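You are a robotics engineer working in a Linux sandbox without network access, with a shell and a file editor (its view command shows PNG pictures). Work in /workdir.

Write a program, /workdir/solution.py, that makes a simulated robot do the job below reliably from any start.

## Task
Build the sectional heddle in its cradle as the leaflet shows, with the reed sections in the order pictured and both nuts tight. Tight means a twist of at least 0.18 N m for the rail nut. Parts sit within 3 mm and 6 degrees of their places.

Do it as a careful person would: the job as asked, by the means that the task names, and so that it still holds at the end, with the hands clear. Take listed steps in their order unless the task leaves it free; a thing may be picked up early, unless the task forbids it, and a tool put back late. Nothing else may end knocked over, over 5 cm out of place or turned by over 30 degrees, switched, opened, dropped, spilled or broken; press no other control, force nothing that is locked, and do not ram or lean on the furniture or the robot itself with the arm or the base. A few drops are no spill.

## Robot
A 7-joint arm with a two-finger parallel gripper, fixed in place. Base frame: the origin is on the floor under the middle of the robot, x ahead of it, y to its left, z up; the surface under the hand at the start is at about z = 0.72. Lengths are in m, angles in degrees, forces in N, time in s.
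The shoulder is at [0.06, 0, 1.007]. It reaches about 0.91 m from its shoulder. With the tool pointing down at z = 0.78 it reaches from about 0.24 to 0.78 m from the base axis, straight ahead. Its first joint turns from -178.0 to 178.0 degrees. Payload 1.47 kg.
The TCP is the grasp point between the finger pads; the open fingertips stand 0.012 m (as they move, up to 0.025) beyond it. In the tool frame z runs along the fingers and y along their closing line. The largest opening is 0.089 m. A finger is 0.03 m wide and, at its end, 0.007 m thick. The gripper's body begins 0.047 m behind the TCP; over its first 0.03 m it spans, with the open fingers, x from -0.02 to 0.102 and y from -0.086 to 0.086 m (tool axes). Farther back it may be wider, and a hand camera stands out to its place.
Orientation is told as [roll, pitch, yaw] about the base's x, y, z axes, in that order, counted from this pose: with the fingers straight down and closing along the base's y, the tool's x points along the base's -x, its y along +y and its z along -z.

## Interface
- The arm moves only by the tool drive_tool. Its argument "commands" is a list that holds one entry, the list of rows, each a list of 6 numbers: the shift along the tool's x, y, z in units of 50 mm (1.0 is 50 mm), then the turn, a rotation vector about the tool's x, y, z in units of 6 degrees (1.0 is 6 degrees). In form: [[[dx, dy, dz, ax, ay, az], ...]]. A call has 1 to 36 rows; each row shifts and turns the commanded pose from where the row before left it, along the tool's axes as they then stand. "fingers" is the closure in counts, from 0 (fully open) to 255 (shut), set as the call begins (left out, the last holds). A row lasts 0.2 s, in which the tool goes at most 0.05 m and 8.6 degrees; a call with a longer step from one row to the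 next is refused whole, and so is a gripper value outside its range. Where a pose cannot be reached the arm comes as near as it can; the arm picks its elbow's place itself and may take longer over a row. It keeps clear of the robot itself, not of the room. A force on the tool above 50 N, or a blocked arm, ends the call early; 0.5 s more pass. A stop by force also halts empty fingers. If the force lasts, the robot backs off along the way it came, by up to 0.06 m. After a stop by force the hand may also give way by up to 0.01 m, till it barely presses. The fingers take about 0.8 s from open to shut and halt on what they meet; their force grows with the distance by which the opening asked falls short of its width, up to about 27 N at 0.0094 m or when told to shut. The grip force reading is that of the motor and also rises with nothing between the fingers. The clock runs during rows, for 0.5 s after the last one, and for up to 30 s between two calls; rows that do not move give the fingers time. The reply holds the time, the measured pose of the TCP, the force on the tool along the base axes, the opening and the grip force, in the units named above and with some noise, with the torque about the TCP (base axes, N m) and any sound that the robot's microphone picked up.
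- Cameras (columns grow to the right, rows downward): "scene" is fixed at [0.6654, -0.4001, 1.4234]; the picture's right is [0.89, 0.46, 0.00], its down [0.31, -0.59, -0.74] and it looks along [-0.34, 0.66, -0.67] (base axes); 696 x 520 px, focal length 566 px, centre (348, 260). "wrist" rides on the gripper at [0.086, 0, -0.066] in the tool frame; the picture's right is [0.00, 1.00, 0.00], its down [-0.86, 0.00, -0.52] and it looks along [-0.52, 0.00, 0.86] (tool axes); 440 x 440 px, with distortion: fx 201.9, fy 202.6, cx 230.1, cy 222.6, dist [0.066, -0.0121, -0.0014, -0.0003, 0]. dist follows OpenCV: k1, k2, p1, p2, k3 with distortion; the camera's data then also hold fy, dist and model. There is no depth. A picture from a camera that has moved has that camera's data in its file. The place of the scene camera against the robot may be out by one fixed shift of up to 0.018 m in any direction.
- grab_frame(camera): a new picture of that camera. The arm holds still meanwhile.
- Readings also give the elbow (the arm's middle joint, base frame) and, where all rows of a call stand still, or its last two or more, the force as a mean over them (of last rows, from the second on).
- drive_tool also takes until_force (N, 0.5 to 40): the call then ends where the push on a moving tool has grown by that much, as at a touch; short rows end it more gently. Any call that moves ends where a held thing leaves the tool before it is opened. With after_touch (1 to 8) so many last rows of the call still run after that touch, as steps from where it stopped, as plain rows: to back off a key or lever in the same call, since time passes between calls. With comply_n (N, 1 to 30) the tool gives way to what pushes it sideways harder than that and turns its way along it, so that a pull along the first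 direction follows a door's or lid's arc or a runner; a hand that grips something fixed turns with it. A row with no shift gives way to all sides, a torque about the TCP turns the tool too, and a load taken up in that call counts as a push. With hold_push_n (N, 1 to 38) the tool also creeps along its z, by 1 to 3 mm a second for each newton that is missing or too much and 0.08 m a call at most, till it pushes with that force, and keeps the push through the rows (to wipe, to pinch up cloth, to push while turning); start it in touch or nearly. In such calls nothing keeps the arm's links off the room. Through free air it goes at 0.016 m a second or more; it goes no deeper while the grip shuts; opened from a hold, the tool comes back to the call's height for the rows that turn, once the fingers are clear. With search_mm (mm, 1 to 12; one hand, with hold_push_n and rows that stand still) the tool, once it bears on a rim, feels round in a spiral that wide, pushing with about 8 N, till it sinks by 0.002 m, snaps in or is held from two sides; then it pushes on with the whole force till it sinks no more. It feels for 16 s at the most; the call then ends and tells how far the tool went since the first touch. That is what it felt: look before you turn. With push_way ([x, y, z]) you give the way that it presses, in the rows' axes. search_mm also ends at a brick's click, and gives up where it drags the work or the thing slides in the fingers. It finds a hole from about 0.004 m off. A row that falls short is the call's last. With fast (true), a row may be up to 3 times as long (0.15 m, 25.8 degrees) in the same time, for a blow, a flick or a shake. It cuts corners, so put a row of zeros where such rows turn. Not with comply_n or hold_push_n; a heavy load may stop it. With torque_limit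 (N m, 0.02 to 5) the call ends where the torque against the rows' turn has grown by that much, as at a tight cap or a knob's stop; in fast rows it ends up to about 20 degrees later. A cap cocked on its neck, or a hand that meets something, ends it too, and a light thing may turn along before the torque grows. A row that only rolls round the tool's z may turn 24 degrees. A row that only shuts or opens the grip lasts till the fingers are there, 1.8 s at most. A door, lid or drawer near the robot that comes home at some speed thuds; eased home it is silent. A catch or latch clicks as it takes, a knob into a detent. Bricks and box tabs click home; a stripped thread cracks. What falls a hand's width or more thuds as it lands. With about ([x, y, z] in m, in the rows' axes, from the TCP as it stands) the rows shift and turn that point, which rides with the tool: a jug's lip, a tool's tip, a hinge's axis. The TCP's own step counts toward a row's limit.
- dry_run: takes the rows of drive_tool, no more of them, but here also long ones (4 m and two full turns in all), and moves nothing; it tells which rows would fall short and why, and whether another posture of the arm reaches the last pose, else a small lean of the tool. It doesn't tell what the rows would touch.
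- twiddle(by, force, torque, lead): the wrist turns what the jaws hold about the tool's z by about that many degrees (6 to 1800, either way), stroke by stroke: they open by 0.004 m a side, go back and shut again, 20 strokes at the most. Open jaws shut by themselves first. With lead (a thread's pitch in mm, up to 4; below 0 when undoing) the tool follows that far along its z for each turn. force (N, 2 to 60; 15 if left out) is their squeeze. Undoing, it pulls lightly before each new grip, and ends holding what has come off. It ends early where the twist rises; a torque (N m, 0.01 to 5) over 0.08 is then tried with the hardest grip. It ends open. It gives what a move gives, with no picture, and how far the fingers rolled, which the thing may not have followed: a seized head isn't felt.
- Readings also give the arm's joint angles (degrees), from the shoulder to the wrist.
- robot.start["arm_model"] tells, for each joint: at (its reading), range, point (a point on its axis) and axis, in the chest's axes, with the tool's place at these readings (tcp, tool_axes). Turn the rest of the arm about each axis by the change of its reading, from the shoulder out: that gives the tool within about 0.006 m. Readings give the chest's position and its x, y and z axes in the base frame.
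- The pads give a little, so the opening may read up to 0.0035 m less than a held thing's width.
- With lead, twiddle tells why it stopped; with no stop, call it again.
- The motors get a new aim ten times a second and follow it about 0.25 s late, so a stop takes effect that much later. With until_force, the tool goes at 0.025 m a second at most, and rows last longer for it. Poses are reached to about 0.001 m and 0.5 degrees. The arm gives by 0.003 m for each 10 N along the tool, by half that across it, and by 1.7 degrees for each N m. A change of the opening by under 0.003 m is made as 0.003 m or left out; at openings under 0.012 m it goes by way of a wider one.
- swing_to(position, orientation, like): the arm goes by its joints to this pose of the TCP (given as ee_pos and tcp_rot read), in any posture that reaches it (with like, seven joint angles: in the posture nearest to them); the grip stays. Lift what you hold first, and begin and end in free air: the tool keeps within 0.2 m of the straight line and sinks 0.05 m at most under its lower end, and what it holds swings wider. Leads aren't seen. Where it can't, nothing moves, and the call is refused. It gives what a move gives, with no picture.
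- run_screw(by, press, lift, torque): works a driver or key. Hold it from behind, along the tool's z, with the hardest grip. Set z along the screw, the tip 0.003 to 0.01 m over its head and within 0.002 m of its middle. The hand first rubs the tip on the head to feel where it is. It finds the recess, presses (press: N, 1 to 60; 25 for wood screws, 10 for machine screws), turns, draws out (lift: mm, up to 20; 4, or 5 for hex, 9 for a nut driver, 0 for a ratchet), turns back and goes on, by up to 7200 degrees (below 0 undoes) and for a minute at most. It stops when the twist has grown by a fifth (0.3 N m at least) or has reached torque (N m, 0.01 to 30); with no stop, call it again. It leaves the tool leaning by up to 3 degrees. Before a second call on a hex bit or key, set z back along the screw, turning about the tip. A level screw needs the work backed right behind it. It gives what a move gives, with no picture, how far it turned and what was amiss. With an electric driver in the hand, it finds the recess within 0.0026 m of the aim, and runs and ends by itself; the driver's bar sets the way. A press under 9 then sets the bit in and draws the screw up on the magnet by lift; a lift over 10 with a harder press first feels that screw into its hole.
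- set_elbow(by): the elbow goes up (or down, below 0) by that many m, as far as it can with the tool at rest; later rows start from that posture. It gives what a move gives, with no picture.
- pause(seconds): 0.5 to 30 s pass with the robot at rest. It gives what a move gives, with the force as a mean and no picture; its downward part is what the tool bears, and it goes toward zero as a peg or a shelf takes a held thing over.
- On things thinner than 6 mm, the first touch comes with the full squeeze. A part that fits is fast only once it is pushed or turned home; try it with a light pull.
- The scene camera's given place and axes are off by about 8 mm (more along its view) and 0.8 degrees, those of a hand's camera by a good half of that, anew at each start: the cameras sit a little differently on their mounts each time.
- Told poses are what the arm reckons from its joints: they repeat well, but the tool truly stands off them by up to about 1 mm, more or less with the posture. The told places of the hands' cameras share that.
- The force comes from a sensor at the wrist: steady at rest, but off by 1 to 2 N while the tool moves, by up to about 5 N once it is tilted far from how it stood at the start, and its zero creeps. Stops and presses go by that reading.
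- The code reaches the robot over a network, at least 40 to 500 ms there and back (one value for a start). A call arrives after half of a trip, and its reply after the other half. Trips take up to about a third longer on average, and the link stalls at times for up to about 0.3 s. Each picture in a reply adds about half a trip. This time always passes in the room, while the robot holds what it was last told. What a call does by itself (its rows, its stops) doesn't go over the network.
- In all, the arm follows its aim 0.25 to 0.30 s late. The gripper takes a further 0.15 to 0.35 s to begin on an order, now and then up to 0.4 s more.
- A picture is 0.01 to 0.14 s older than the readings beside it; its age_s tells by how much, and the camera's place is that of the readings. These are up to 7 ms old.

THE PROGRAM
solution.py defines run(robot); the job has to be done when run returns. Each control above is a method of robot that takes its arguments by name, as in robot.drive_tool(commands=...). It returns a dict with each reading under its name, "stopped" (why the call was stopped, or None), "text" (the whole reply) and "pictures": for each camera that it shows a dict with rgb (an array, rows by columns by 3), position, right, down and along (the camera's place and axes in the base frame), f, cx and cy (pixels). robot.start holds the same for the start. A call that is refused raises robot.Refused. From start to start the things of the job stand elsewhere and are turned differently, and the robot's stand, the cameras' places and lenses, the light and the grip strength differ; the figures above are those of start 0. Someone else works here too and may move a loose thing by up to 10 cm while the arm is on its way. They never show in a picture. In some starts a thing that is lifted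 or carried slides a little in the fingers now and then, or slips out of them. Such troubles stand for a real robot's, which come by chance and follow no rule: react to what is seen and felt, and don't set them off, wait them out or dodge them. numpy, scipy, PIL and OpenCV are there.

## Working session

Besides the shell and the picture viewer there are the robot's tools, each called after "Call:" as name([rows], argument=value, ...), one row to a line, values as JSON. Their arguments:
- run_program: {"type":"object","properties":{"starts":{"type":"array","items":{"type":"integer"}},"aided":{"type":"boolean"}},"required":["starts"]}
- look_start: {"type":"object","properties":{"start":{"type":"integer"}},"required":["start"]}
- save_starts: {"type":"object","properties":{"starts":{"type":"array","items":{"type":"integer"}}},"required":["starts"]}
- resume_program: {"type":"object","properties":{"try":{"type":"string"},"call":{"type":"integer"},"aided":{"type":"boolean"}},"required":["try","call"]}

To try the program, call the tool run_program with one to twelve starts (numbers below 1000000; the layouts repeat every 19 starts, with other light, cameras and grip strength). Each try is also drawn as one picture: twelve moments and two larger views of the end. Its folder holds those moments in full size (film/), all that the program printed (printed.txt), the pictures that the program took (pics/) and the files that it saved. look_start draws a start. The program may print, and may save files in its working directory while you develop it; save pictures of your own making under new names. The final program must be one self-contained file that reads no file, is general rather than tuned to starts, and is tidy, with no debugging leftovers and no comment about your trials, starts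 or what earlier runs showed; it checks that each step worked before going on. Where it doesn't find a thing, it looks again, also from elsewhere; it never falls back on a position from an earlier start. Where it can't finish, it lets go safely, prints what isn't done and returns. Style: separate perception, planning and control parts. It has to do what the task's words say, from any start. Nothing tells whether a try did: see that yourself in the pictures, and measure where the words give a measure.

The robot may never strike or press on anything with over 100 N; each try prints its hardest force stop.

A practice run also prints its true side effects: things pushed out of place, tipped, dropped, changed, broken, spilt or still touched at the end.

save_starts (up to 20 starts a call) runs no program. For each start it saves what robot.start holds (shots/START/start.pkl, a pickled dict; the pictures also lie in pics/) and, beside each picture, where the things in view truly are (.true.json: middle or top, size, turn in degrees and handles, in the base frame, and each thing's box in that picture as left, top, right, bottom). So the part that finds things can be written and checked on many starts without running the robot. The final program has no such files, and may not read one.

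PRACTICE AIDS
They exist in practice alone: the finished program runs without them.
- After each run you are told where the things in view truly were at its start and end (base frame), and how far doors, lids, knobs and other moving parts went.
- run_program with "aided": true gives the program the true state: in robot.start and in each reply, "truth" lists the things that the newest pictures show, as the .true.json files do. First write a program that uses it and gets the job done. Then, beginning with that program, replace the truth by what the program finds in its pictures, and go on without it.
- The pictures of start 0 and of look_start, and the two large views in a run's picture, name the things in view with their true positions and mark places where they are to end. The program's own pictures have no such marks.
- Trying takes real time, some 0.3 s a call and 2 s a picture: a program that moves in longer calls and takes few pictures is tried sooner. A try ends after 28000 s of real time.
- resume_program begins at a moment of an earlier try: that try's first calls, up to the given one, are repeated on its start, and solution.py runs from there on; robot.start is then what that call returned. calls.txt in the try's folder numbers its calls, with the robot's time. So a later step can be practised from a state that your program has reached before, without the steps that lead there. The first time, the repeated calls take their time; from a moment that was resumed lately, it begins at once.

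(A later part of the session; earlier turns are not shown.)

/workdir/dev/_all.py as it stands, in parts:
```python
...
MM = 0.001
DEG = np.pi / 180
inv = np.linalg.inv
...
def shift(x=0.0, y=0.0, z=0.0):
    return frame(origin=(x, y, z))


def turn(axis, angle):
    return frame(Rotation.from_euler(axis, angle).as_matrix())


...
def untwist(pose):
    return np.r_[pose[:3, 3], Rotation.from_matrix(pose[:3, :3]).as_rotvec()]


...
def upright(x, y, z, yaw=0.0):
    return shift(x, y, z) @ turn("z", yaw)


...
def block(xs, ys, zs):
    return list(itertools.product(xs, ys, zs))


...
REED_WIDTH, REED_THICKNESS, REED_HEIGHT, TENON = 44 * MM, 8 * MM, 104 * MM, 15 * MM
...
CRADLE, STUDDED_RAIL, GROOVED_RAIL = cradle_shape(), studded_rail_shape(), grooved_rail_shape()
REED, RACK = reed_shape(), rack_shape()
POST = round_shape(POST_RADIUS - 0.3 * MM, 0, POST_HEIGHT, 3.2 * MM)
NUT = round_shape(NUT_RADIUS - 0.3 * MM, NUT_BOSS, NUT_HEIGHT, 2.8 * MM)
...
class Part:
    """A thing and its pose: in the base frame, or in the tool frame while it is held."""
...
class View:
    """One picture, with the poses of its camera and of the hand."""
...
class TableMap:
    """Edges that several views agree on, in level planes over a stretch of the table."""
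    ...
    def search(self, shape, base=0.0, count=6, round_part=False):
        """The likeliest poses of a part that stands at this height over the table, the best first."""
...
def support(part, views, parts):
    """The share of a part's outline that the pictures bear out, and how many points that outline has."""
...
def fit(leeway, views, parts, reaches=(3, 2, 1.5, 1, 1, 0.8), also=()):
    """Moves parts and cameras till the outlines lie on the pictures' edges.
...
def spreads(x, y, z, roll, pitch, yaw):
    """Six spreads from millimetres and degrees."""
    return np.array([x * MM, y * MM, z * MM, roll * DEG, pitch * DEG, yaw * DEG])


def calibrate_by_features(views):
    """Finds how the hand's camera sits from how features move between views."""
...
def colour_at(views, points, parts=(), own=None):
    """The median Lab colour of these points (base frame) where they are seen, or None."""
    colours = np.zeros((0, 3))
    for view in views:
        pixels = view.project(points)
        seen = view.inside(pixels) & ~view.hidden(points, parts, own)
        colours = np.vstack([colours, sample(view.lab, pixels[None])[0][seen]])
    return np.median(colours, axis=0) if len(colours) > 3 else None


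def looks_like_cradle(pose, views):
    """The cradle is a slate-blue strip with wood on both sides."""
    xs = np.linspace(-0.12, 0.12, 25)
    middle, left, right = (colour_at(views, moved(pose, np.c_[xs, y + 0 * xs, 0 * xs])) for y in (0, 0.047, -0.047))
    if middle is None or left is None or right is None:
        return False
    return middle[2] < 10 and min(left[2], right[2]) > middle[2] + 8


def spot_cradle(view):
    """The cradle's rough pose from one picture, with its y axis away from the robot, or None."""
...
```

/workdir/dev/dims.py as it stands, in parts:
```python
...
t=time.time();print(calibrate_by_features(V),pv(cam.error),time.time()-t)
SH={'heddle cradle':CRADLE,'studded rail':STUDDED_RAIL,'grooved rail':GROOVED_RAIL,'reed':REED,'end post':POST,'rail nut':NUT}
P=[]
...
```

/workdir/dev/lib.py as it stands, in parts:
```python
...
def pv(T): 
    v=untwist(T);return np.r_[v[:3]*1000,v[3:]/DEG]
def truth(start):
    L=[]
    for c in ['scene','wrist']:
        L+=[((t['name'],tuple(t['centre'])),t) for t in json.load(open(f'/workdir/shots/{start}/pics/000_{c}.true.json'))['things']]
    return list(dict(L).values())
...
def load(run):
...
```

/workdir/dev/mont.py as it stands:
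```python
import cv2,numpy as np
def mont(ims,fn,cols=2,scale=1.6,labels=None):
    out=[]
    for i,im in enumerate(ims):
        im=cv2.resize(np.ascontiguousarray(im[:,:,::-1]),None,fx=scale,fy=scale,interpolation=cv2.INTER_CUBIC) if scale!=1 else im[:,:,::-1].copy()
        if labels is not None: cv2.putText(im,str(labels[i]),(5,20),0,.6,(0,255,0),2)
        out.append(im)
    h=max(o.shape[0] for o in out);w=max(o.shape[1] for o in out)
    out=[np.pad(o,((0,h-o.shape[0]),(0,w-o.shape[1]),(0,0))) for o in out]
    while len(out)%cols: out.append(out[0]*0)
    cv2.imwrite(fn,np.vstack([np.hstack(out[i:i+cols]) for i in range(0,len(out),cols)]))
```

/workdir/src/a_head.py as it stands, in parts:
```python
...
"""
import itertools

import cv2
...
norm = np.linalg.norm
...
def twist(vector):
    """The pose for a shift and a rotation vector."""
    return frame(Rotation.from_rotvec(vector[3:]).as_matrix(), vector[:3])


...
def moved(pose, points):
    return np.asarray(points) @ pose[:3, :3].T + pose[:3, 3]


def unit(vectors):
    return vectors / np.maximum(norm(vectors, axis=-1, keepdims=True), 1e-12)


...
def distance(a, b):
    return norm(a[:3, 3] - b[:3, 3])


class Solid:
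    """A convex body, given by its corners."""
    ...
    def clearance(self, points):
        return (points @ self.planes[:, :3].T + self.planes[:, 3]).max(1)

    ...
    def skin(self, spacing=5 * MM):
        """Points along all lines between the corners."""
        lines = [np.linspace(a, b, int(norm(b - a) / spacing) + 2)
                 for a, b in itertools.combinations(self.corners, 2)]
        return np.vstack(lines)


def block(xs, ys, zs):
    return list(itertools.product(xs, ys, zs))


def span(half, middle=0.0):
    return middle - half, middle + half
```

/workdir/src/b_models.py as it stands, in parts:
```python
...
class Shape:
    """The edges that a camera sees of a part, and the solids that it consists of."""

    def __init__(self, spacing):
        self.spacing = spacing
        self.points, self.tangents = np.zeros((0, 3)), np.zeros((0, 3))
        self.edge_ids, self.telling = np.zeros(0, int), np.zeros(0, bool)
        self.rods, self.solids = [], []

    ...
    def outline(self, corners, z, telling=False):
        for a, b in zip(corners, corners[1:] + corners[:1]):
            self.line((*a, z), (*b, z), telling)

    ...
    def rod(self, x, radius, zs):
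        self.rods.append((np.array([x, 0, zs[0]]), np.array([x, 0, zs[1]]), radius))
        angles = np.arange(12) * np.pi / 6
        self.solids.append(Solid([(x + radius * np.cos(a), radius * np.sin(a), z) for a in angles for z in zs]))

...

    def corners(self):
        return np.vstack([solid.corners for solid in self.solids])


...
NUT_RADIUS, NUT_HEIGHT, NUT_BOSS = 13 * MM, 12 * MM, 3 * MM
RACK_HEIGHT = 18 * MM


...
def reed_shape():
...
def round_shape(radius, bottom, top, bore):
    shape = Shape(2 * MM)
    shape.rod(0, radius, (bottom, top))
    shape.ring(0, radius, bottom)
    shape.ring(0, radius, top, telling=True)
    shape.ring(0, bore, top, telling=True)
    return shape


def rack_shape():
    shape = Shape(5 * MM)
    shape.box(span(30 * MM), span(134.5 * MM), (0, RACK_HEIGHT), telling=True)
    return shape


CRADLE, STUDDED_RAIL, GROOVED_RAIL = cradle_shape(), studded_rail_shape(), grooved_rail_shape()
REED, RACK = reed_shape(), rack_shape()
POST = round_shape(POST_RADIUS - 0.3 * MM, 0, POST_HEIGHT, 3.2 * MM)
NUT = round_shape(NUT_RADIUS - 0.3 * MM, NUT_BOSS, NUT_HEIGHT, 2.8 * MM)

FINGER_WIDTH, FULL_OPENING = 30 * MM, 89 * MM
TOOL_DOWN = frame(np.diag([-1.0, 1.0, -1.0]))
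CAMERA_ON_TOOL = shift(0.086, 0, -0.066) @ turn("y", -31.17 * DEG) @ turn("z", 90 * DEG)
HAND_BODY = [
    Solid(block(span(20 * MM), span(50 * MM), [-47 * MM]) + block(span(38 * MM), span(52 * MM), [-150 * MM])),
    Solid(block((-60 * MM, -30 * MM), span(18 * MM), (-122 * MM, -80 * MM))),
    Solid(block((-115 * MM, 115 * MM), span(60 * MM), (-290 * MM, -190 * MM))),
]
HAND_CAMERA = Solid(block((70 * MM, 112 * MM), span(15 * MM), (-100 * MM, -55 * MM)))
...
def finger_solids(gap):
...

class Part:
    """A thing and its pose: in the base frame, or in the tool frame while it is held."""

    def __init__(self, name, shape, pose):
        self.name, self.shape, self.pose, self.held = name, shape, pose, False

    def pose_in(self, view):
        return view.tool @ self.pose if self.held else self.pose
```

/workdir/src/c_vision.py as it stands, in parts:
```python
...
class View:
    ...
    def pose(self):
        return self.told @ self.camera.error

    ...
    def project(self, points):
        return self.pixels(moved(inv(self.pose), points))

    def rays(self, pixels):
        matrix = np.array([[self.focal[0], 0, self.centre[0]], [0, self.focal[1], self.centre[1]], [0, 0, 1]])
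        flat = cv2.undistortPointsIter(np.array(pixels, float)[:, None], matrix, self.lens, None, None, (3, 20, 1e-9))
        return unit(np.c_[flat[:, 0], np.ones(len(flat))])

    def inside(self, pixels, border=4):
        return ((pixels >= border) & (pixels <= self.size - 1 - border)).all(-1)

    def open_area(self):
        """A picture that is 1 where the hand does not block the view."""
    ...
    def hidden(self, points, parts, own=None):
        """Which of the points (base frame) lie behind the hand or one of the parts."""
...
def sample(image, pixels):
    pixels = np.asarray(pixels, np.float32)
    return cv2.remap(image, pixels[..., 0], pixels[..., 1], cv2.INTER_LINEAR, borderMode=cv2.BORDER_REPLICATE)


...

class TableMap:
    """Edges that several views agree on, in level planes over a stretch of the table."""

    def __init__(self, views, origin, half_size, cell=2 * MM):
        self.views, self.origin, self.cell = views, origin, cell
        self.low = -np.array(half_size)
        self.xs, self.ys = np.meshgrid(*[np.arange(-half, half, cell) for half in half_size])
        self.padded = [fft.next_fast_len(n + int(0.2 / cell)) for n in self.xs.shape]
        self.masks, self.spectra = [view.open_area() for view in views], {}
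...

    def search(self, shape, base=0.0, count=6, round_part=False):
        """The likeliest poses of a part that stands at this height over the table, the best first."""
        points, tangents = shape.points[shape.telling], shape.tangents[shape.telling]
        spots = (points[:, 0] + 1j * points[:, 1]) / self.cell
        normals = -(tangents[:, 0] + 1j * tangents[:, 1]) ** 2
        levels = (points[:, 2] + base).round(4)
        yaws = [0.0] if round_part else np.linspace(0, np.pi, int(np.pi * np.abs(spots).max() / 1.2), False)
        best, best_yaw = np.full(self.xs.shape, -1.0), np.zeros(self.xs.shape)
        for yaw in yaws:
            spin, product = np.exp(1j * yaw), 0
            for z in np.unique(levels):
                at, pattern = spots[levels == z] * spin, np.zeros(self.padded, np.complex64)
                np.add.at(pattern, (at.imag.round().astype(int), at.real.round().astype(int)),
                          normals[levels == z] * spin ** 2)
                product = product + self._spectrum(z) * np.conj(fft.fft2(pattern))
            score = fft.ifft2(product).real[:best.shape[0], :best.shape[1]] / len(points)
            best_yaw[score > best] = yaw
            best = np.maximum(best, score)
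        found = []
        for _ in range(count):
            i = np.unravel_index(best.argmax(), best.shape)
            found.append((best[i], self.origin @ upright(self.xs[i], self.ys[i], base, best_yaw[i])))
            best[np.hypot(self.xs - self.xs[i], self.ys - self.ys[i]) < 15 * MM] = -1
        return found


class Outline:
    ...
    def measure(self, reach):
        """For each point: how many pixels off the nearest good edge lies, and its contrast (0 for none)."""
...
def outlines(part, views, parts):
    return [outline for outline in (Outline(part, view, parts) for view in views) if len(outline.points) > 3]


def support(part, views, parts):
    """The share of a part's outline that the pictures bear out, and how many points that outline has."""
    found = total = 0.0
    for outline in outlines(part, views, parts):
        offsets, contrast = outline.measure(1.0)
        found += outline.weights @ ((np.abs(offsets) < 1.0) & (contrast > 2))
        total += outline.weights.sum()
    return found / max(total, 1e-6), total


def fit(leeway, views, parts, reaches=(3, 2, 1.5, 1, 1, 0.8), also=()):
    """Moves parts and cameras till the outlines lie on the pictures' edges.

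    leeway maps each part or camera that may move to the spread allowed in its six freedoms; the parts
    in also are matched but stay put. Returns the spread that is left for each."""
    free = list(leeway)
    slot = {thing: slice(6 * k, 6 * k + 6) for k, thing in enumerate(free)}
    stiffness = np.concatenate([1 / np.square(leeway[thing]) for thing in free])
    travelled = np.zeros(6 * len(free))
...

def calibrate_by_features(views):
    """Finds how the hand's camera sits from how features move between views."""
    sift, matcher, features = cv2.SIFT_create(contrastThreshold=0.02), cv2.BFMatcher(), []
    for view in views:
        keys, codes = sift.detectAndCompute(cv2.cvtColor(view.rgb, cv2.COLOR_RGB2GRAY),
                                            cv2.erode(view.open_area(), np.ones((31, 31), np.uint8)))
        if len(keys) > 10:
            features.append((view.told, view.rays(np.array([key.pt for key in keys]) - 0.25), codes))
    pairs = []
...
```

View /workdir/v/a.png

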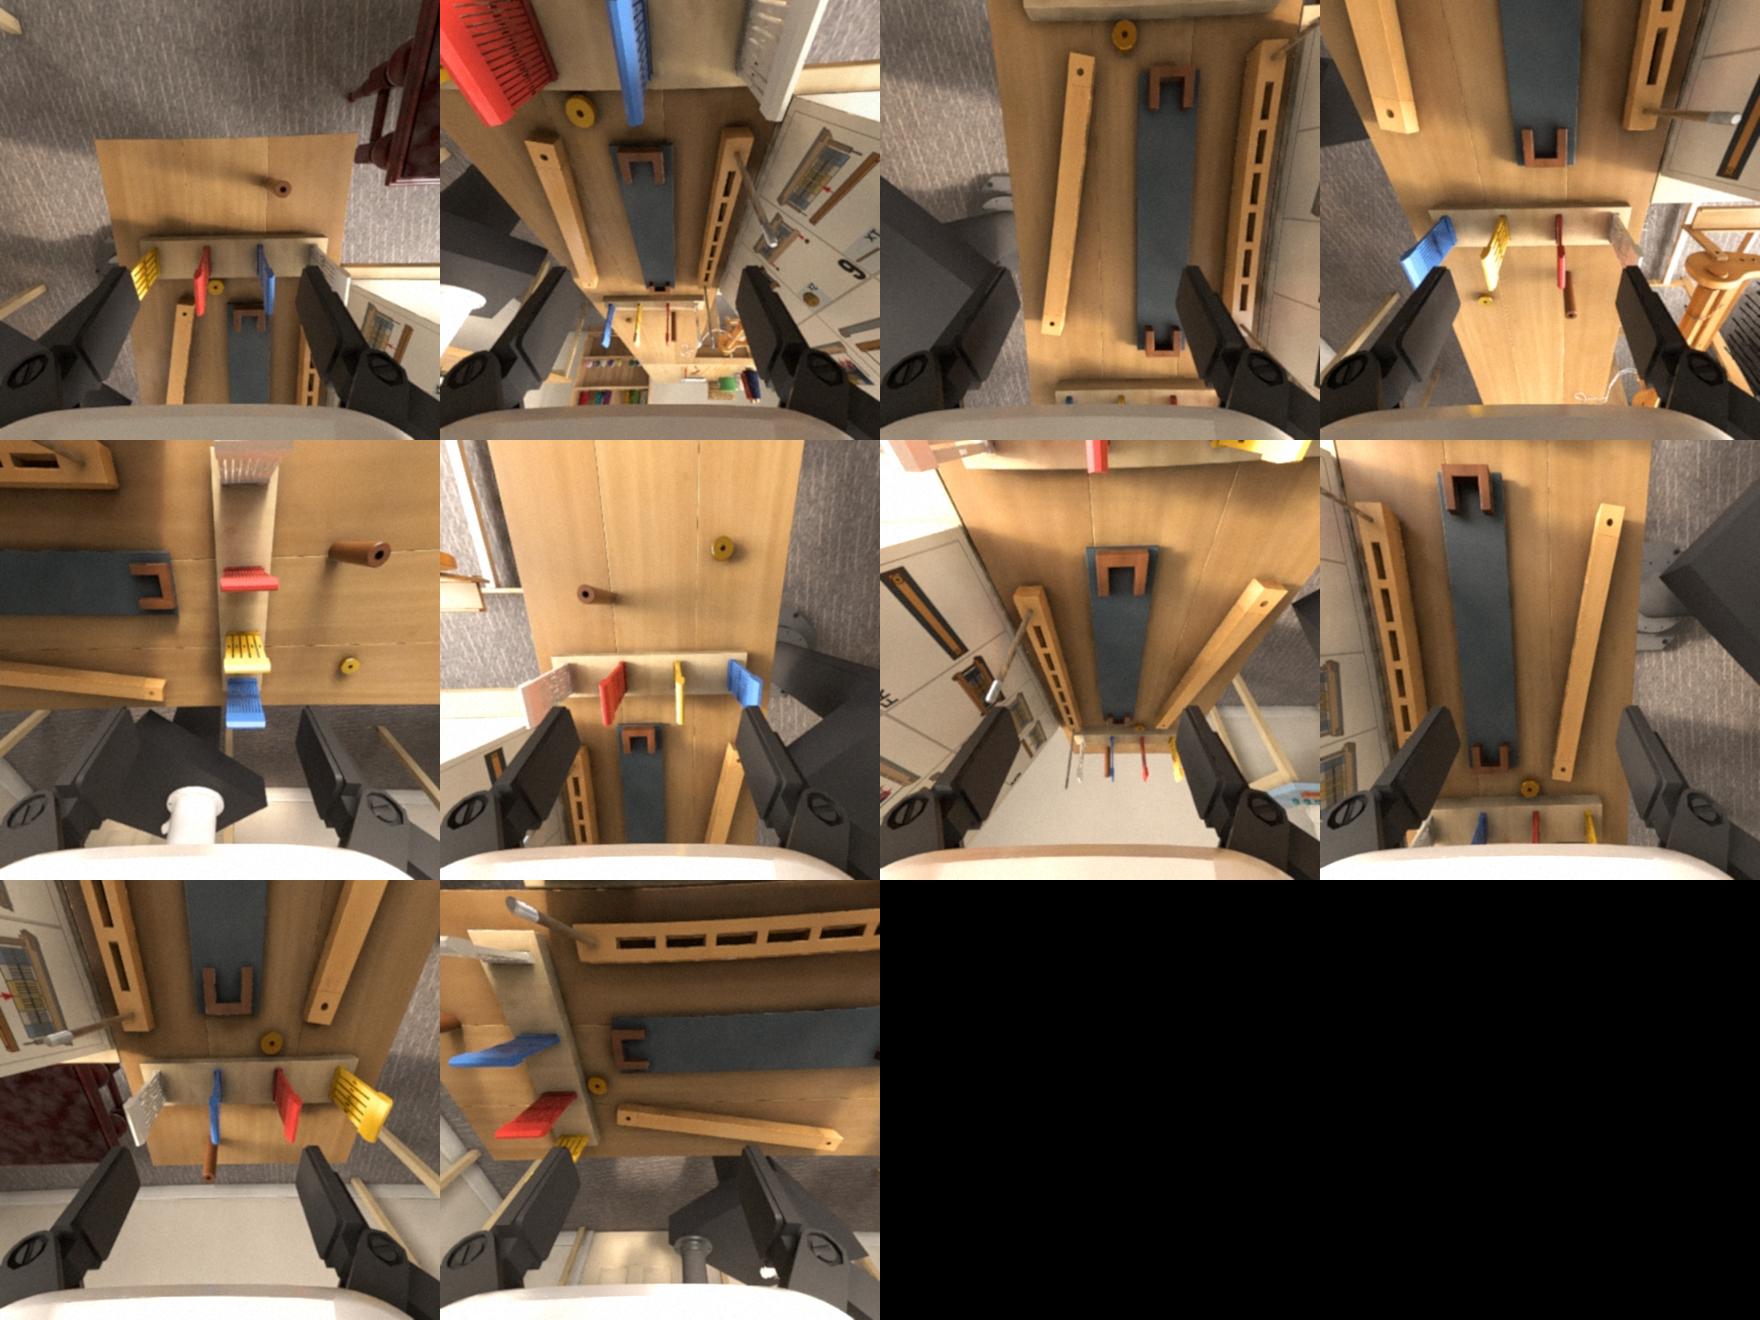

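```bash
cd /workdir; cat > dev/t_det.py <<'EOF'
from lib import *
for run in sys.argv[1:]:
    arm,L,V=load(run);st=int(run.split('start')[1])
    V=[v for v in V.values() if v.camera.on_hand][:10]
    t=time.time()
    rough=spot_cradle(View(L[0][2]['pictures']['scene'],arm.room_camera,.088,arm.pose))
    n=calibrate_by_features(V);print(run,n,pv(arm.hand_camera.error),time.time()-t)
    T=truth(st%19)
    ps=[t['centre'][:2] for t in T if t['name']=='end post'];yaw=[t['yaw'] for t in T if 'reed' in t['name']][0]
    C=upright(*np.mean(ps,0),.72,yaw*DEG)@shift(0,-.0295)
    table=TableMap(V,rough,(.56,.3))
    for name,shape,base,cnt,rnd in [('cradle',CRADLE,0,3,0),('stud',STUDDED_RAIL,0,3,0),('groov',GROOVED_RAIL,0,4,0),('rack',RACK,0,5,0),('reed',REED,3*MM,14,0),('post',POST,0,5,1),('nut',NUT,0,5,1)]:
        t=time.time()
        for s,p in table.search(shape,base,cnt,rnd):
            P=Part(name,shape,p);fit({P:spreads(3,3,1,.1,.1,3)},V,[],reaches=(2,1.5,1,1));q=pv(inv(C)@P.pose)
            print('  ',name,'%.2f'%s,q[[0,1,2,5]].round(1),np.round(support(P,V,[]),2))
        print(time.time()-t)
EOF
python3 dev/t_det.py 007_start18 007_start1
```

```text
007_start18 352 [ 7.25  0.64 -1.35  0.7  -0.16  0.19] 1.8548696041107178
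   cradle 0.67 [ 0.3 -1.   0.   0. ] [   0.84 1998.29]
   cradle 0.46 [-15.6  -1.    0.6   0. ] [   0.61 1992.06]
   cradle 0.44 [16.9 -0.9  0.8  0.1] [   0.6  1985.16]
1.6916792392730713
   stud 0.79 [-25.7  98.7  -0.4  -0. ] [   0.91 2352.99]
   stud 0.63 [20.3 98.6 -0.4 -0. ] [   0.67 2351.58]
   stud 0.62 [-71.6  98.7  -0.5  -0.1] [   0.65 2317.22]
1.0717265605926514
   groov 0.73 [ -24.7 -127.2   -0.1  170.2] [   0.85 1762.31]
   groov 0.70 [-25.7  98.6   3.5  -0. ] [   0.89 1393.87]
   groov 0.61 [-0.2 98.6  3.5 -0. ] [   0.76 1397.46]
   groov 0.59 [-48.3  98.7   3.4  -0. ] [   0.75 1412.32]
1.060595989227295
   rack 0.53 [265.3 -24.9  -0.4   0. ] [  0.69 745.02]
   rack 0.51 [265.4 -45.8  -0.4   0.1] [  0.66 749.82]
   rack 0.51 [265.3  -5.   -0.4   0. ] [  0.68 726.92]
   rack 0.49 [-264.5  -21.3   -0.4    0.1] [  0.73 948.96]
   rack 0.48 [-264.5   -5.5   -0.4    0.1] [  0.7  956.71]
0.8817229270935059
   reed 0.69 [265.3 -60.3   2.8   0.1] [  0.64 379.68]
   reed 0.66 [-264.5   13.9    2.5   -0.1] [  0.66 458.19]
   reed 0.65 [265.6  14.2   2.6  -0.2] [  0.64 336.07]
   reed 0.65 [ 265.  -135.1    3.4    1.3] [  0.65 310.74]
   reed 0.62 [-264.   -60.4    2.4   -0.5] [  0.56 537.5 ]
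   reed 0.53 [-264.2   88.6    2.9    0. ] [  0.6  509.84]
   reed 0.51 [308.5 175.7   2.8  -0.8] [  0.27 229.43]
   reed 0.49 [396.   84.7   2.9  -0.4] [  0.12 341.32]
   reed 0.48 [265.3  86.4   3.4   6.1] [  0.3  340.24]
   reed 0.48 [441.8  83.6   3.    6.7] [  0.1  295.28]
   reed 0.48 [333.9 191.7   3.2   0.1] [  0.25 230.11]
   reed 0.48 [416.   85.9   3.    5.1] [  0.11 300.18]
   reed 0.48 [315.  191.4   3.2   1. ] [  0.24 234.37]
   reed 0.47 [148.7 135.9   3.2   6.2] [  0.2  529.33]
1.0679011344909668
   post 0.60 [370.7  29.2  -0.7  -0.8] [  0.72 181.42]
   post 0.52 [-369.5   29.5   -0.1   -0.8] [  0.74 116.89]
   post 0.29 [-265.2 -156.    -0.4   -0.8] [  0.39 123.38]
   post 0.29 [297.1 204.    0.1  -0.8] [  0.24 113.19]
   post 0.28 [398.7 146.2   0.4  -0.8] [ 0.23 89.57]
0.3509061336517334
   nut 0.78 [-214.5  -52.2   -0.5   -0.8] [  0.85 207.66]
   nut 0.61 [ 422.8 -116.8   -0.3   -0.8] [ 0.91 84.2 ]
   nut 0.31 [-362.7   44.9   -0.2   -0.8] [ 0.22 73.17]
   nut 0.25 [410.  210.8  -0.1  -0.8] [ 0.36 51.77]
   nut 0.25 [373.8  54.6  -0.   -0.8] [  0.11 103.38]
0.3679325580596924
007_start1 375 [ 2.42  5.02 -7.67  0.23 -0.02 -0.2 ] 1.5904576778411865
   cradle 0.72 [  -0.8   -0.2    0.8 -180. ] [   0.85 1843.4 ]
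   cradle 0.49 [  15.5   -0.2    1.2 -180. ] [   0.58 1821.39]
   cradle 0.48 [ -16.6   -0.2    1.3 -180. ] [   0.57 1866.89]
1.6246726512908936
   stud 0.79 [-23.6  89.6   0.4   5.7] [   0.94 2252.05]
   stud 0.66 [22.3 94.2  0.3  5.7] [   0.69 2223.91]
   stud 0.64 [-69.3  85.1   0.2   5.7] [   0.67 2217.19]
1.0658204555511475
   groov 0.82 [  38.4 -120.7    0.1  163.4] [   0.95 1479.37]
   groov 0.71 [-23.7  89.8   3.9   5.8] [   0.9  1330.59]
   groov 0.64 [  19.5 -115.1    0.2  163.5] [   0.75 1480.79]
   groov 0.63 [-47.9  87.3   4.    5.8] [   0.76 1349.41]
1.0175483226776123
   rack 0.54 [ 264.5  -23.9   -0.6 -179.9] [  0.69 769.78]
   rack 0.52 [ 264.5  -49.7   -0.5 -179.9] [  0.66 783.2 ]
   rack 0.50 [ 264.4   -3.4   -0.6 -179.9] [  0.69 748.8 ]
   rack 0.47 [23.6 64.3 -1.3 90.1] [  0.17 871.63]
   rack 0.47 [ 264.4   12.8   -0.6 -179.9] [  0.66 730.26]
0.9051737785339355
   reed 0.67 [264.5  90.    2.8   0.1] [  0.58 430.42]
   reed 0.67 [264.6  15.3   2.3   0.6] [  0.6 315.9]
   reed 0.67 [-265.9   14.5    2.8   -0.4] [  0.7 314.7]
   reed 0.63 [264.5 -59.8   3.5   1. ] [  0.55 408.84]
   reed 0.59 [-265.5  -59.9    2.3    0.6] [  0.5  401.63]
   reed 0.58 [ 264.1 -134.5    2.5    0.9] [  0.63 303.34]
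   reed 0.55 [-265.6   89.9    3.1   -0.2] [  0.68 396.22]
   reed 0.52 [161.1 144.2   3.9   1.3] [  0.26 488.08]
   reed 0.51 [326.8 186.7   3.9   0.4] [  0.25 227.17]
   reed 0.50 [329.9 203.1   3.3   4.3] [  0.22 235.09]
   reed 0.50 [-265.5 -135.2    2.4    0.5] [  0.58 325.84]
   reed 0.50 [-384.8  104.     3.1   -0.2] [  0.27 218.35]
   reed 0.49 [-249.5 -252.5    2.5  122.4] [  0.28 198.46]
   reed 0.48 [80.  33.5  3.2  1.1] [  0.16 508.18]
1.1328825950622559
   post 0.61 [369.4  30.1  -0.3   1.4] [  0.92 158.14]
   post 0.52 [-371.2   29.4    0.1    1.4] [  0.87 103.66]
   post 0.40 [-379.   -71.5   -0.3    1.4] [  0.19 121.32]
   post 0.31 [ 408.2 -102.9   -0.1    1.4] [  0.12 147.52]
   post 0.29 [-187.2  185.5   -0.3    1.4] [  0.17 199.95]
0.3697080612182617
   nut 0.72 [ 416.1 -122.7   -0.3    1.4] [ 0.9  63.25]
   nut 0.59 [-382.1  -80.4   -0.5    1.4] [ 0.82 86.05]
   nut 0.33 [-371.8   51.9   -0.1    1.4] [ 0.35 50.45]
   nut 0.26 [-448.5  158.6   -0.1    1.4] [ 0.26 44.33]
   nut 0.25 [-107.2  -79.5    0.6    1.4] [  0.2  188.67]
0.35283660888671875
```

```bash
cd /workdir; python3 dev/leaf.py
```

```text
388 [140.49   0.02   0.58] [ 0.87 30.07]
```

View /workdir/v/b.png

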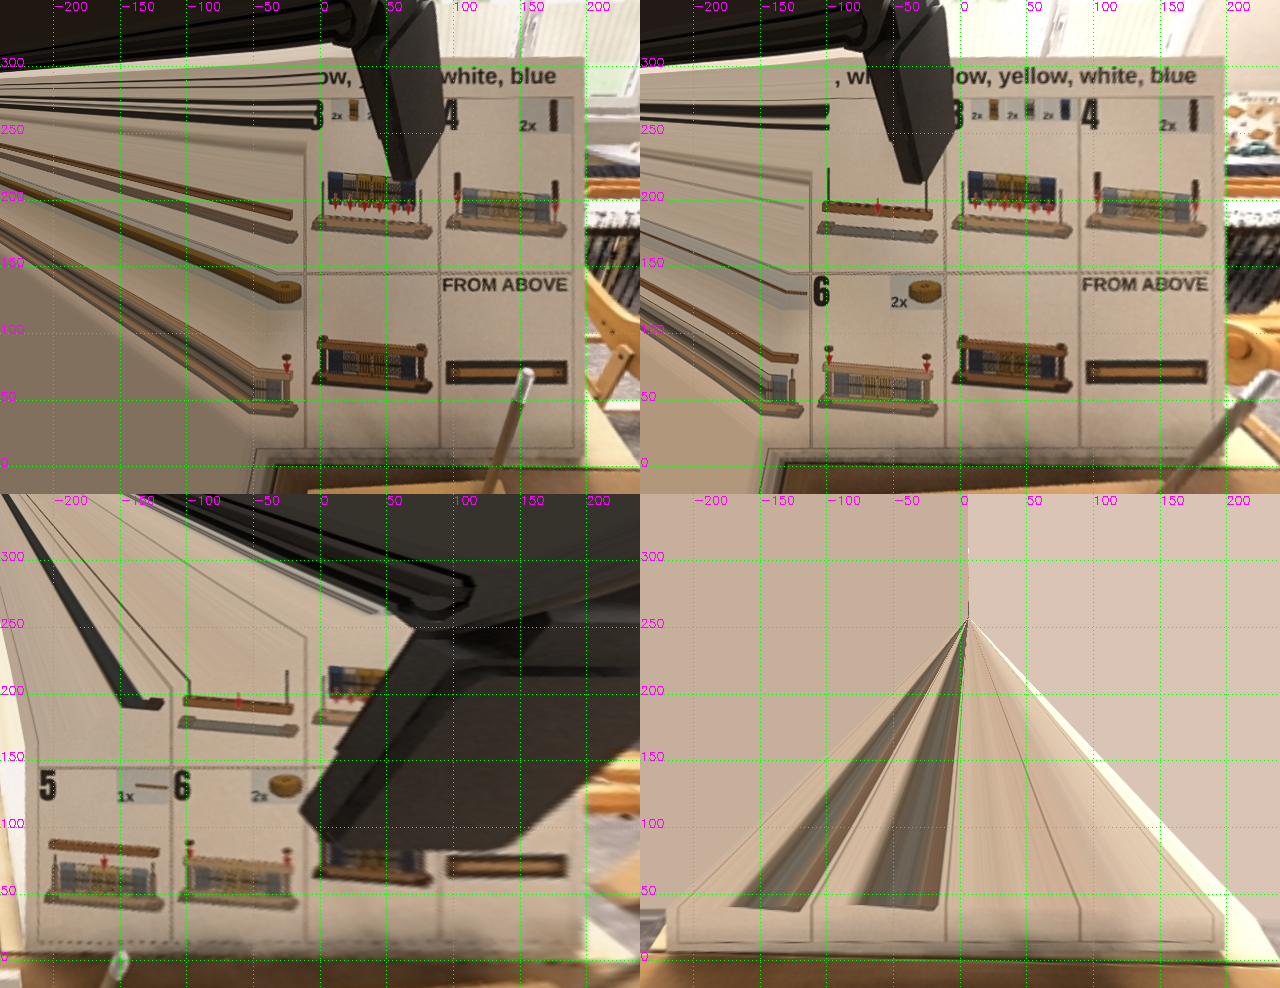

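```bash
cd /workdir; python3 - <<'EOF'
s=open('src/a_head.py').read()
s=s.replace('''import itertools
''','''import functools
import itertools
''')
s=s.replace('''        return np.vstack(lines)

''','''        return np.vstack(lines)

    def cloud(self, spacing=5 * MM):
        """Points all over the body's surface."""
        ranges = [np.linspace(a, b, int((b - a) / spacing) + 2) for a, b in zip(self.corners.min(0), self.corners.max(0))]
        grid = np.stack(np.meshgrid(*ranges), -1).reshape(-1, 3)
        depth = self.clearance(grid)
        return np.vstack([grid[(depth < 1e-6) & (depth > -spacing)], self.skin(spacing)])

''')
open('src/a_head.py','w').write(s)

s=open('src/b_models.py').read()
s=s.replace("shift(0.086, 0, -0.066)","shift(0.0865, 0, -0.066)")
s=s.replace('''    def corners(self):
        return np.vstack([solid.corners for solid in self.solids])
''','''    @functools.cached_property
    def cloud(self):
        return np.vstack([solid.cloud() for solid in self.solids])
''')
s=s.replace('''    def __init__(self, spacing):
        self.spacing = spacing
''','''    def __init__(self, spacing, is_round=False):
        self.spacing, self.is_round = spacing, is_round
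''')
s=s.replace('''    shape = Shape(2 * MM)
    shape.rod(0, radius, (bottom, top))''','''    shape = Shape(2 * MM, is_round=True)
    shape.rod(0, radius, (bottom, top))''')
s=s.replace('''CRADLE, STUDDED_RAIL, GROOVED_RAIL = cr''','''def leaflet_shape():
    """The sheet, leaning back toward +y."""
    shape, rise = Shape(5 * MM), np.array([0, np.sin(LEAFLET_LEAN), np.cos(LEAFLET_LEAN)])
    for low in np.arange(0, 0.31, 0.01):
        shape.solids.append(Solid([s * rise + (x, y, 0) for s in (low, low + 0.01)
                                   for x in span(0.225) for y in (-3 * MM, 5 * MM)]))
    return shape


CRADLE, STUDDED_RAIL, GROOVED_RAIL = cr''')
s=s.replace("RACK_HEIGHT = 18 * MM\n","RACK_HEIGHT, SLOT_FLOOR = 18 * MM, 3 * MM\nLEAFLET_LEAN = 30 * DEG\n")
s=s.replace("REED, RACK = reed_shape(), rack_shape()","REED, RACK, LEAFLET = reed_shape(), rack_shape(), leaflet_shape()")
s=s.replace('''NUT_HEIGHT, 2.8 * MM)
''','''NUT_HEIGHT, 2.8 * MM)
PEG = round_shape(3 * MM, 0, 24 * MM, 1 * MM)
''')
s=s.replace('''class Part:''','''@functools.lru_cache(maxsize=None)
def hand_cloud(gap):
    return np.vstack([solid.cloud() for solid in finger_solids(gap) + [HAND_CAMERA]]
                     + [solid.cloud(8 * MM) for solid in HAND_BODY])


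class Part:''')
open('src/b_models.py','w').write(s)

s=open('src/c_vision.py').read()
s=s.replace('''    def search(self, shape, base=0.0, count=6, round_part=False):''','''    def search(self, shape, base=0.0, count=6):''')
s=s.replace('''        normals = -(tangents[:, 0] + 1j * tangents[:, 1]) ** 2
''','''        normals = -(tangents[:, 0] + 1j * tangents[:, 1]) ** 2 * balanced(tangents, np.ones(len(points)))
''')
s=s.replace("[0.0] if round_part else","[0.0] if shape.is_round else")
s=s.replace(":best.shape[1]] / len(points)",":best.shape[1]]")
s=s.replace('''class TableMap:''','''def balanced(tangents, weights):
    """Weights that add up to 1 and keep a part's long edges from drowning out its short ones."""
    ways = np.abs(tangents).argmax(1)
    weights = weights / np.sqrt(np.bincount(ways, weights)[ways] + 5)
    return weights / weights.sum()


class TableMap:''')
a=s.index('def support(');b=s.index('def fit(')
s=s[:a]+'''def support(part, views, parts):
    """The share of a part's outline that the pictures bear out; 0 if too little of it is in sight."""
    seen = outlines(part, views, parts)
    if sum(outline.weights.sum() for outline in seen) < 10:
        return 0.0
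    offsets, contrast = np.hstack([outline.measure(1.0) for outline in seen])
    weights = balanced(np.vstack([o.tangents for o in seen]), np.concatenate([o.weights for o in seen]))
    return weights @ ((np.abs(offsets) < 1.0) & (contrast > 2))


'''+s[b:]
a=s.index('def calibrate_by_features')
s=s[:a]+'''def match_features(views):
    """For pairs of views: the two views and the rays, in each camera's frame, to features that both show."""
    sift, matcher, features = cv2.SIFT_create(contrastThreshold=0.02), cv2.BFMatcher(), []
    for view in views:
        keys, codes = sift.detectAndCompute(cv2.cvtColor(view.rgb, cv2.COLOR_RGB2GRAY),
                                            cv2.erode(view.open_area(), np.ones((31, 31), np.uint8)))
        if len(keys) > 10:
            features.append((view, view.rays(np.array([key.pt for key in keys]) - 0.25), codes))
    matches = []
    for (a, rays_a, codes_a), (b, rays_b, codes_b) in itertools.combinations(features, 2):
        good = [m for m, rival in matcher.knnMatch(codes_a, codes_b, k=2) if m.distance < 0.75 * rival.distance]
        if good and distance(a.told, b.told) > 30 * MM:
            matches.append((a, b, rays_a[[m.queryIdx for m in good]], rays_b[[m.trainIdx for m in good]]))
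    return matches


def calibrate(camera, matches):
    """Finds how the hand's camera sits from how features move between views."""
    def misses(vector):
        error, rows = twist(vector), [vector / CAMERA_LEEWAY * 0.3]
        for a, b, rays_a, rays_b in matches:
            motion = inv(a.told @ error) @ b.told @ error
            turned, base = rays_b @ motion[:3, :3].T, unit(motion[:3, 3])
            plane_a, plane_b = np.cross(base, rays_a), np.cross(base, turned)
            rows.append(a.focal[0] * (plane_a * turned).sum(1) / np.sqrt((plane_a ** 2 + plane_b ** 2).sum(1)))
        return np.concatenate(rows)

    vector = np.zeros(6)
    for scale in (3, 1, 0.4):
        vector = least_squares(misses, vector, loss="cauchy", f_scale=scale, x_scale=0.01).x
    camera.error = twist(vector)


def triangulate(matches):
    """The places (base frame) of the matched features whose rays meet."""
    points = [np.zeros((0, 3))]
    for a, b, rays_a, rays_b in matches:
        rays_a, rays_b = rays_a @ a.pose[:3, :3].T, rays_b @ b.pose[:3, :3].T
        base, normals = (b.pose - a.pose)[:3, 3], np.cross(rays_a, rays_b)
        ranges = (np.cross(base, rays_b) * normals).sum(1) / np.maximum((normals ** 2).sum(1), 1e-9)
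        good = (norm(normals, axis=1) > 0.12) & (np.abs(unit(normals) @ base) < 1.5 * MM) & (ranges > 0)
        points.append((a.pose[:3, 3] + ranges[:, None] * rays_a)[good])
    return np.vstack(points)


'''
s=s.replace('''def match_features''','''CAMERA_LEEWAY = spreads(10, 10, 20, 1, 1, 1)


def match_features''')
open('src/c_vision.py','w').write(s)
EOF
cat > dev/t_leaf.py <<'EOF'
from lib import *
for run in sys.argv[1:]:
    arm,L,V=load(run);st=int(run.split('start')[1])
    V=[v for v in V.values() if v.camera.on_hand][:10]
    M=match_features(V);calibrate(arm.hand_camera,M)
    T=truth(st%19)
    ps=[t['centre'][:2] for t in T if t['name']=='end post'];yaw=[t['yaw'] for t in T if 'reed' in t['name']][0]
    C=upright(*np.mean(ps,0),.72,yaw*DEG)@shift(0,-.0295)
    X=moved(inv(C),triangulate(M))*1000
    X=X[(abs(X[:,0])<400)&(X[:,1]>100)&(X[:,1]<400)&(X[:,2]>15)]
    f=X[:,1]-X[:,2]*np.tan(30*DEG)
    print(run,len(X),np.sort(f).round(0)[::2], X[abs(f-141)<6,0].min(),X[abs(f-141)<6,0].max())
EOF
python3 dev/t_leaf.py 007_start18 007_start1 007_start3 007_start12
```

```text
007_start18 16 [ 75.  87.  89. 100. 137. 140. 141. 143.] -171.04527164415387 -91.37773028245377
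007_start1 16 [ 88. 119. 142. 143. 143. 144. 144. 145.] -174.7845672420723 -13.649395365638862
007_start3 12 [101. 141. 141. 143. 143. 144.] -116.96749368566485 193.25595246279198
007_start12 24 [ 59. 114. 141. 144. 144. 145. 145. 145. 146. 146. 146. 146.] -187.39205028205564 -66.57722522487944
```

```bash
cd /workdir; cat > src/d_scene.py <<'EOF'
# ======================================================================================
# Perception: finding and following the things on the table
# ======================================================================================

TABLE_HEIGHT = 0.72
ON_TABLE = spreads(3, 3, 0.7, 0.1, 0.1, 3)
NEARLY_KNOWN = spreads(1, 1, 0.3, 0.05, 0.05, 0.4)
IN_FINGERS = spreads(3, 0.7, 3, 0.4, 3, 0.5)
BORNE_OUT = 0.45


def colour_at(views, points, parts=(), own=None):
    """The median Lab colour of these points (base frame) where they are seen, or None."""
    colours = np.zeros((0, 3))
    for view in views:
        pixels = view.project(points)
        seen = view.inside(pixels) & ~view.hidden(points, parts, own)
        colours = np.vstack([colours, sample(view.lab, pixels[None])[0][seen]])
    return np.median(colours, axis=0) if len(colours) > 3 else None


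def colour_name(lab):
    _, red, yellow = lab
    if yellow < -12:
        return "blue"
    if np.hypot(red, yellow) < 28:
        return "white"
    return "red" if red > 0.6 * yellow else "yellow"


def reed_colour(reed, views, parts):
    head = block(np.linspace(-16, 16, 9) * MM, span(REED_THICKNESS / 2), np.array([89, 92, 95]) * MM)
    head += block(np.linspace(-16, 16, 9) * MM, [0], [REED_HEIGHT])
    lab = colour_at(views, moved(reed.pose, head), [reed, *parts], reed)
    return None if lab is None else colour_name(lab)


def looks_like_cradle(pose, views):
    """The cradle is a slate-blue strip with wood on both sides."""
    xs = np.linspace(-0.12, 0.12, 25)
    middle, left, right = (colour_at(views, moved(pose, np.c_[xs, y + 0 * xs, 0 * xs])) for y in (0, 0.047, -0.047))
    if middle is None or left is None or right is None:
        return False
    return middle[2] < 10 and min(left[2], right[2]) > middle[2] + 8


def facing_robot(pose):
    """The pose or its half turn, whichever has its y axis away from the robot."""
    return pose if pose[:2, 1] @ pose[:2, 3] > 0 else pose @ turn("z", np.pi)


def spot_cradle(views):
    """The cradle's rough pose, or None."""
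    table = TableMap(views, shift(0.2, 0, TABLE_HEIGHT), (0.65, 0.85), cell=3 * MM)
    for pose in table.search(CRADLE, count=25):
        if looks_like_cradle(pose, views):
            return facing_robot(pose)
    return None


def overlaps(part, other):
    top = moved(inv(other.pose) @ part.pose, part.shape.points[part.shape.telling])
    return any((solid.clearance(top) < 0.9 * MM).mean() > 0.05 for solid in other.shape.solids)


class Bench:
    """What is known of the things on the table."""

    def __init__(self, origin):
        self.origin, self.parts = origin, []

    def named(self, name):
        return [part for part in self.parts if part.name == name]

    def others(self, part):
        return [other for other in self.parts if other is not part]

    def detect(self, name, shape, poses, views, wanted, known):
        """Those of the proposed poses at which the views truly show such a part, as parts, the surest first."""
        trials, found = [Part(name, shape, pose) for pose in poses], []
        trials = [part for part in trials if not any(overlaps(part, other) for other in known)]
        for part in trials:
            fit({part: ON_TABLE}, views, known, reaches=(2.5, 1.5, 1))
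        for share, part in sorted(((support(part, views, known), part) for part in trials), key=lambda pair: -pair[0]):
            if share < BORNE_OUT or len(found) == wanted or any(overlaps(part, other) for other in known + found):
                continue
            colour = reed_colour(part, views, known) if shape is REED else None
            if colour and name in ("reed", f"{colour} reed"):
                part.name = f"{colour} reed"
            elif shape is REED:
                continue
            found.append(part)
        return found

    def take_stock(self, views):
        """Calibrates the hand's camera and finds all things in the survey's views."""
        camera, matches = views[0].camera, match_features(views)
        calibrate(camera, matches)
        table, self.parts = TableMap(views, self.origin, (0.58, 0.32)), []
        for name, shape, wanted in (("cradle", CRADLE, 1), ("studded rail", STUDDED_RAIL, 1),
                                    ("grooved rail", GROOVED_RAIL, 1)):
            self.parts += self.detect(name, shape, table.search(shape), views, wanted, self.parts)
        self.refine(views)
        table = TableMap(views, self.origin, (0.58, 0.32))
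        for name, shape in (("rack", RACK), ("post", POST), ("nut", NUT)):
            self.parts += self.detect(name, shape, table.search(shape, count=8), views, 2, self.parts)
        for rack in self.named("rack"):
            poses = TableMap(views, rack.pose, (0.035, 0.14), 1.5 * MM).search(REED, SLOT_FLOOR, 10)
            self.parts += self.detect("reed", REED, poses, views, 4, self.parts)
        self.refine(views)
        for cradle in self.named("cradle"):
            self.origin = cradle.pose = facing_robot(cradle.pose)
            self.place_leaflet(triangulate(matches))

    def refine(self, views):
        leeway = {part: ON_TABLE for part in self.parts}
        fit({**leeway, views[0].camera: CAMERA_LEEWAY / 3}, views, self.parts)

    def place_leaflet(self, points):
        """The leaflet leans behind the cradle; its print tells how far behind."""
        x, y, z = moved(inv(self.origin), points).T
        feet = (y - z * np.tan(LEAFLET_LEAN))[(np.abs(x) < 0.3) & (z > 15 * MM)]
        feet = feet[(feet > 0.06) & (feet < 0.3)]
        if len(feet):
            foot = feet[(np.abs(feet[:, None] - feet) < 4 * MM).sum(1).argmax()]
            self.parts.append(Part("leaflet", LEAFLET, self.origin @ shift(y=np.median(feet[np.abs(feet - foot) < 5 * MM]))))

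    def confirm(self, part, views, leeway=ON_TABLE, least=BORNE_OUT):
        """Tells whether the part is about where it is thought to be, and if so updates its pose."""
        trial, others = Part(part.name, part.shape, part.pose), self.others(part)
        trial.held = part.held
        fit({trial: leeway}, views, others)
        share = support(trial, views, others)
        print("   confirm", part.name, round(share, 2), untwist(inv(part.pose) @ trial.pose) / spreads(1, 1, 1, 1, 1, 1))  # DEV
        if share >= least:
            part.pose = trial.pose
        return share >= least

    def refind(self, part, views, reach):
        """Looks for a standing part within reach of its last place, and updates its pose."""
        size = reach + norm(part.shape.points[:, :2], axis=1).max()
        table = TableMap(views, upright(*part.pose[:2, 3], self.origin[2, 3]), (size, size))
        poses = [part.pose]
        for base in (SLOT_FLOOR, 0.0) if part.shape is REED else (0.0,):
            poses += table.search(part.shape, base, 20 if part.shape is REED else 6)
        for found in self.detect(part.name, part.shape, poses, views, 1, self.others(part)):
            part.pose = found.pose
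            return True
        return False


EOF
python3 - <<'EOF'
s=open('/workdir/src/c_vision.py').read()
s=s.replace("found.append((best[i], self.origin @ upright(self.xs[i], self.ys[i], base, best_yaw[i])))","found.append(self.origin @ upright(self.xs[i], self.ys[i], base, best_yaw[i]))")
open('/workdir/src/c_vision.py','w').write(s)
EOF
cat > dev/t_det.py <<'EOF'
from lib import *
for run in sys.argv[1:]:
    arm,L,V=load(run);st=int(run.split('start')[1])
    V=[v for v in V.values() if v.camera.on_hand][:10]
    t=time.time()
    rough=spot_cradle([View(L[0][2]['pictures']['scene'],arm.room_camera,.088,arm.pose)])
    B=Bench(rough);B.take_stock(V);print(run,pv(arm.hand_camera.error),time.time()-t)
    for P in B.parts:
        q=pv(inv(B.origin)@P.pose)
        lab=''
        if P.shape is REED:
            head = block(np.linspace(-16, 16, 9) * MM, span(REED_THICKNESS / 2), np.array([89, 92, 95]) * MM)+block(np.linspace(-16, 16, 9) * MM, [0], [REED_HEIGHT])
            lab=colour_at(V,moved(P.pose,head),B.parts,P).round()
        print('  ',P.name,q[[0,1,2,5]].round(1),round(support(P,V,B.parts),2) if P.name!='leaflet' else '',lab)
EOF
python3 dev/t_det.py 007_start18 007_start1 007_start3 007_start12
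```

```text
007_start18 [ 7.49  0.45 -1.41  0.68 -0.19  0.2 ] 10.019515752792358
   cradle [-0.  0.  0.  0.] 0.8 
   studded rail [-25.8  99.6  -0.7  -0.1] 0.83 
   grooved rail [ -25.  -126.4   -0.3  170.1] 0.85 
   rack [-264.9  -20.3   -0.6    0. ] 0.74 
   rack [265.2 -24.4  -0.6  -0. ] 0.63 
   post [-370.1   30.5   -0.5   -0.9] 0.81 
   post [370.6  30.1  -1.4  -0.9] 0.74 
   nut [ 422.7 -116.3   -0.5   -0.9] 0.88 
   nut [-214.8  -51.1   -0.8   -0.9] 0.85 
   white reed [-264.5   89.7    2.8    0.1] 0.66 [64.  3. 13.]
   blue reed [-264.8   15.1    2.    -0.1] 0.63 [ 46.   3. -12.]
   red reed [-264.5  -60.1    2.6   -0.2] 0.62 [51. 53. 39.]
   red reed [265.5  15.1   1.9   0.2] 0.68 [61. 42. 33.]
   white reed [265.1 -59.8   3.1   0.4] 0.7 [96. -4. 27.]
   blue reed [ 266.1 -135.7    2.1    1.5] 0.61 [ 76.  -3. -27.]
   leaflet [-0.  85.3  0.   0. ]  
007_start1 [ 2.3   4.96 -7.22  0.22 -0.06 -0.15] 10.095657587051392
   cradle [ 0. -0.  0. -0.] 0.84 
   studded rail [-22.8  89.7  -0.5   5.7] 0.92 
   grooved rail [  38.7 -120.8   -1.1  163.3] 0.93 
   rack [-265.2  -24.3   -1.3  180. ] 0.75 
   rack [ 264.8  -24.3   -1.1 -180. ] 0.71 
   post [369.8  29.7  -0.9   1.4] 0.94 
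   post [-370.4   30.1   -1.4    1.3] 0.92 
   nut [ 416.2 -122.7   -0.8    1.3] 0.89 
   nut [-381.7  -79.8   -1.7    1.3] 0.87 
   white reed [-264.7   90.     2.2  179.8] 0.75 [64.  1.  7.]
   blue reed [-265.4   15.     1.4  179.5] 0.7 [ 50.   4. -17.]
   yellow reed [-265.1 -134.7    1.7  179.3] 0.57 [72.  8. 66.]
   red reed [-264.7  -59.7    2.4  179.1] 0.57 [49. 43. 31.]
   red reed [ 265.1   14.9    1.7 -179.8] 0.67 [49. 33. 29.]
   white reed [265.1  89.7   2.7 179.9] 0.63 [72.  5. 14.]
   blue reed [ 265.3 -135.8    1.1 -178.7] 0.62 [ 52.   5. -34.]
   yellow reed [ 264.6  -59.7    2.8 -179.6] 0.62 [78.  6. 62.]
   leaflet [  0.  143.8   0.   -0. ]  
007_start3 [-2.46  0.62 -2.52 -0.02  0.39  0.19] 9.104608297348022
   cradle [-0.  0.  0. -0.] 0.82 
   studded rail [41.4 78.5 -1.2  2.8] 0.91 
   grooved rail [ 45.5 -99.7  -1.2 173.9] 0.93 
   rack [265.2   4.5  -1.2 180. ] 0.68 
   post [-370.2   30.2   -0.8    0.6] 0.92 
   post [370.2  29.8  -1.4   0.5] 0.82 
   nut [346.6 -70.9  -1.2   0.6] 0.91 
   nut [-344.2  119.1   -1.2    0.6] 0.79 
   white reed [ 265.1  -59.8    2.2 -179.8] 0.7 [95. -4. 21.]
   red reed [265.4  15.    1.6 180. ] 0.68 [68. 35. 29.]
   leaflet [ -0.  143.7   0.   -0. ]  
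007_start12 [-0.76 -2.79  1.15  0.12 -0.36 -0.18] 9.670451402664185
   cradle [-0. -0.  0. -0.] 0.83 
   studded rail [-17.8  81.5  -0.7 175.7] 0.91 
   grooved rail [ 38.3 -86.7  -0.8 178.6] 0.92 
   rack [-265.1  -20.    -1.2   -0.1] 0.71 
   rack [264.8 -24.6  -0.7 179.9] 0.67 
   post [-370.3   30.3   -0.5    0.6] 0.88 
   post [370.   29.8  -1.1   0.5] 0.86 
   nut [ 355.9 -138.4   -0.8    0.5] 0.88 
   nut [-170.7 -153.3   -1.1    0.5] 0.88 
   white reed [-264.6   89.9    2.3   -0. ] 0.66 [62. -1.  6.]
   blue reed [-264.8   15.1    1.8   -0.2] 0.59 [ 53.   3. -29.]
   yellow reed [-265.5 -135.1    1.3   -0.8] 0.53 [80.  2. 65.]
   red reed [-264.6  -59.7    2.    -0.6] 0.53 [49. 47. 32.]
   yellow reed [ 264.6  -60.     2.3 -179.8] 0.7 [88. -9. 55.]
   red reed [265.2  14.9   2.  179.8] 0.69 [58. 32. 29.]
   blue reed [ 265.1 -135.5    1.9 -179.3] 0.63 [ 62.   3. -44.]
   white reed [265.2  89.7   2.4 179.9] 0.62 [72.  5. 14.]
   leaflet [ -0.  144.1   0.   -0. ]  
```

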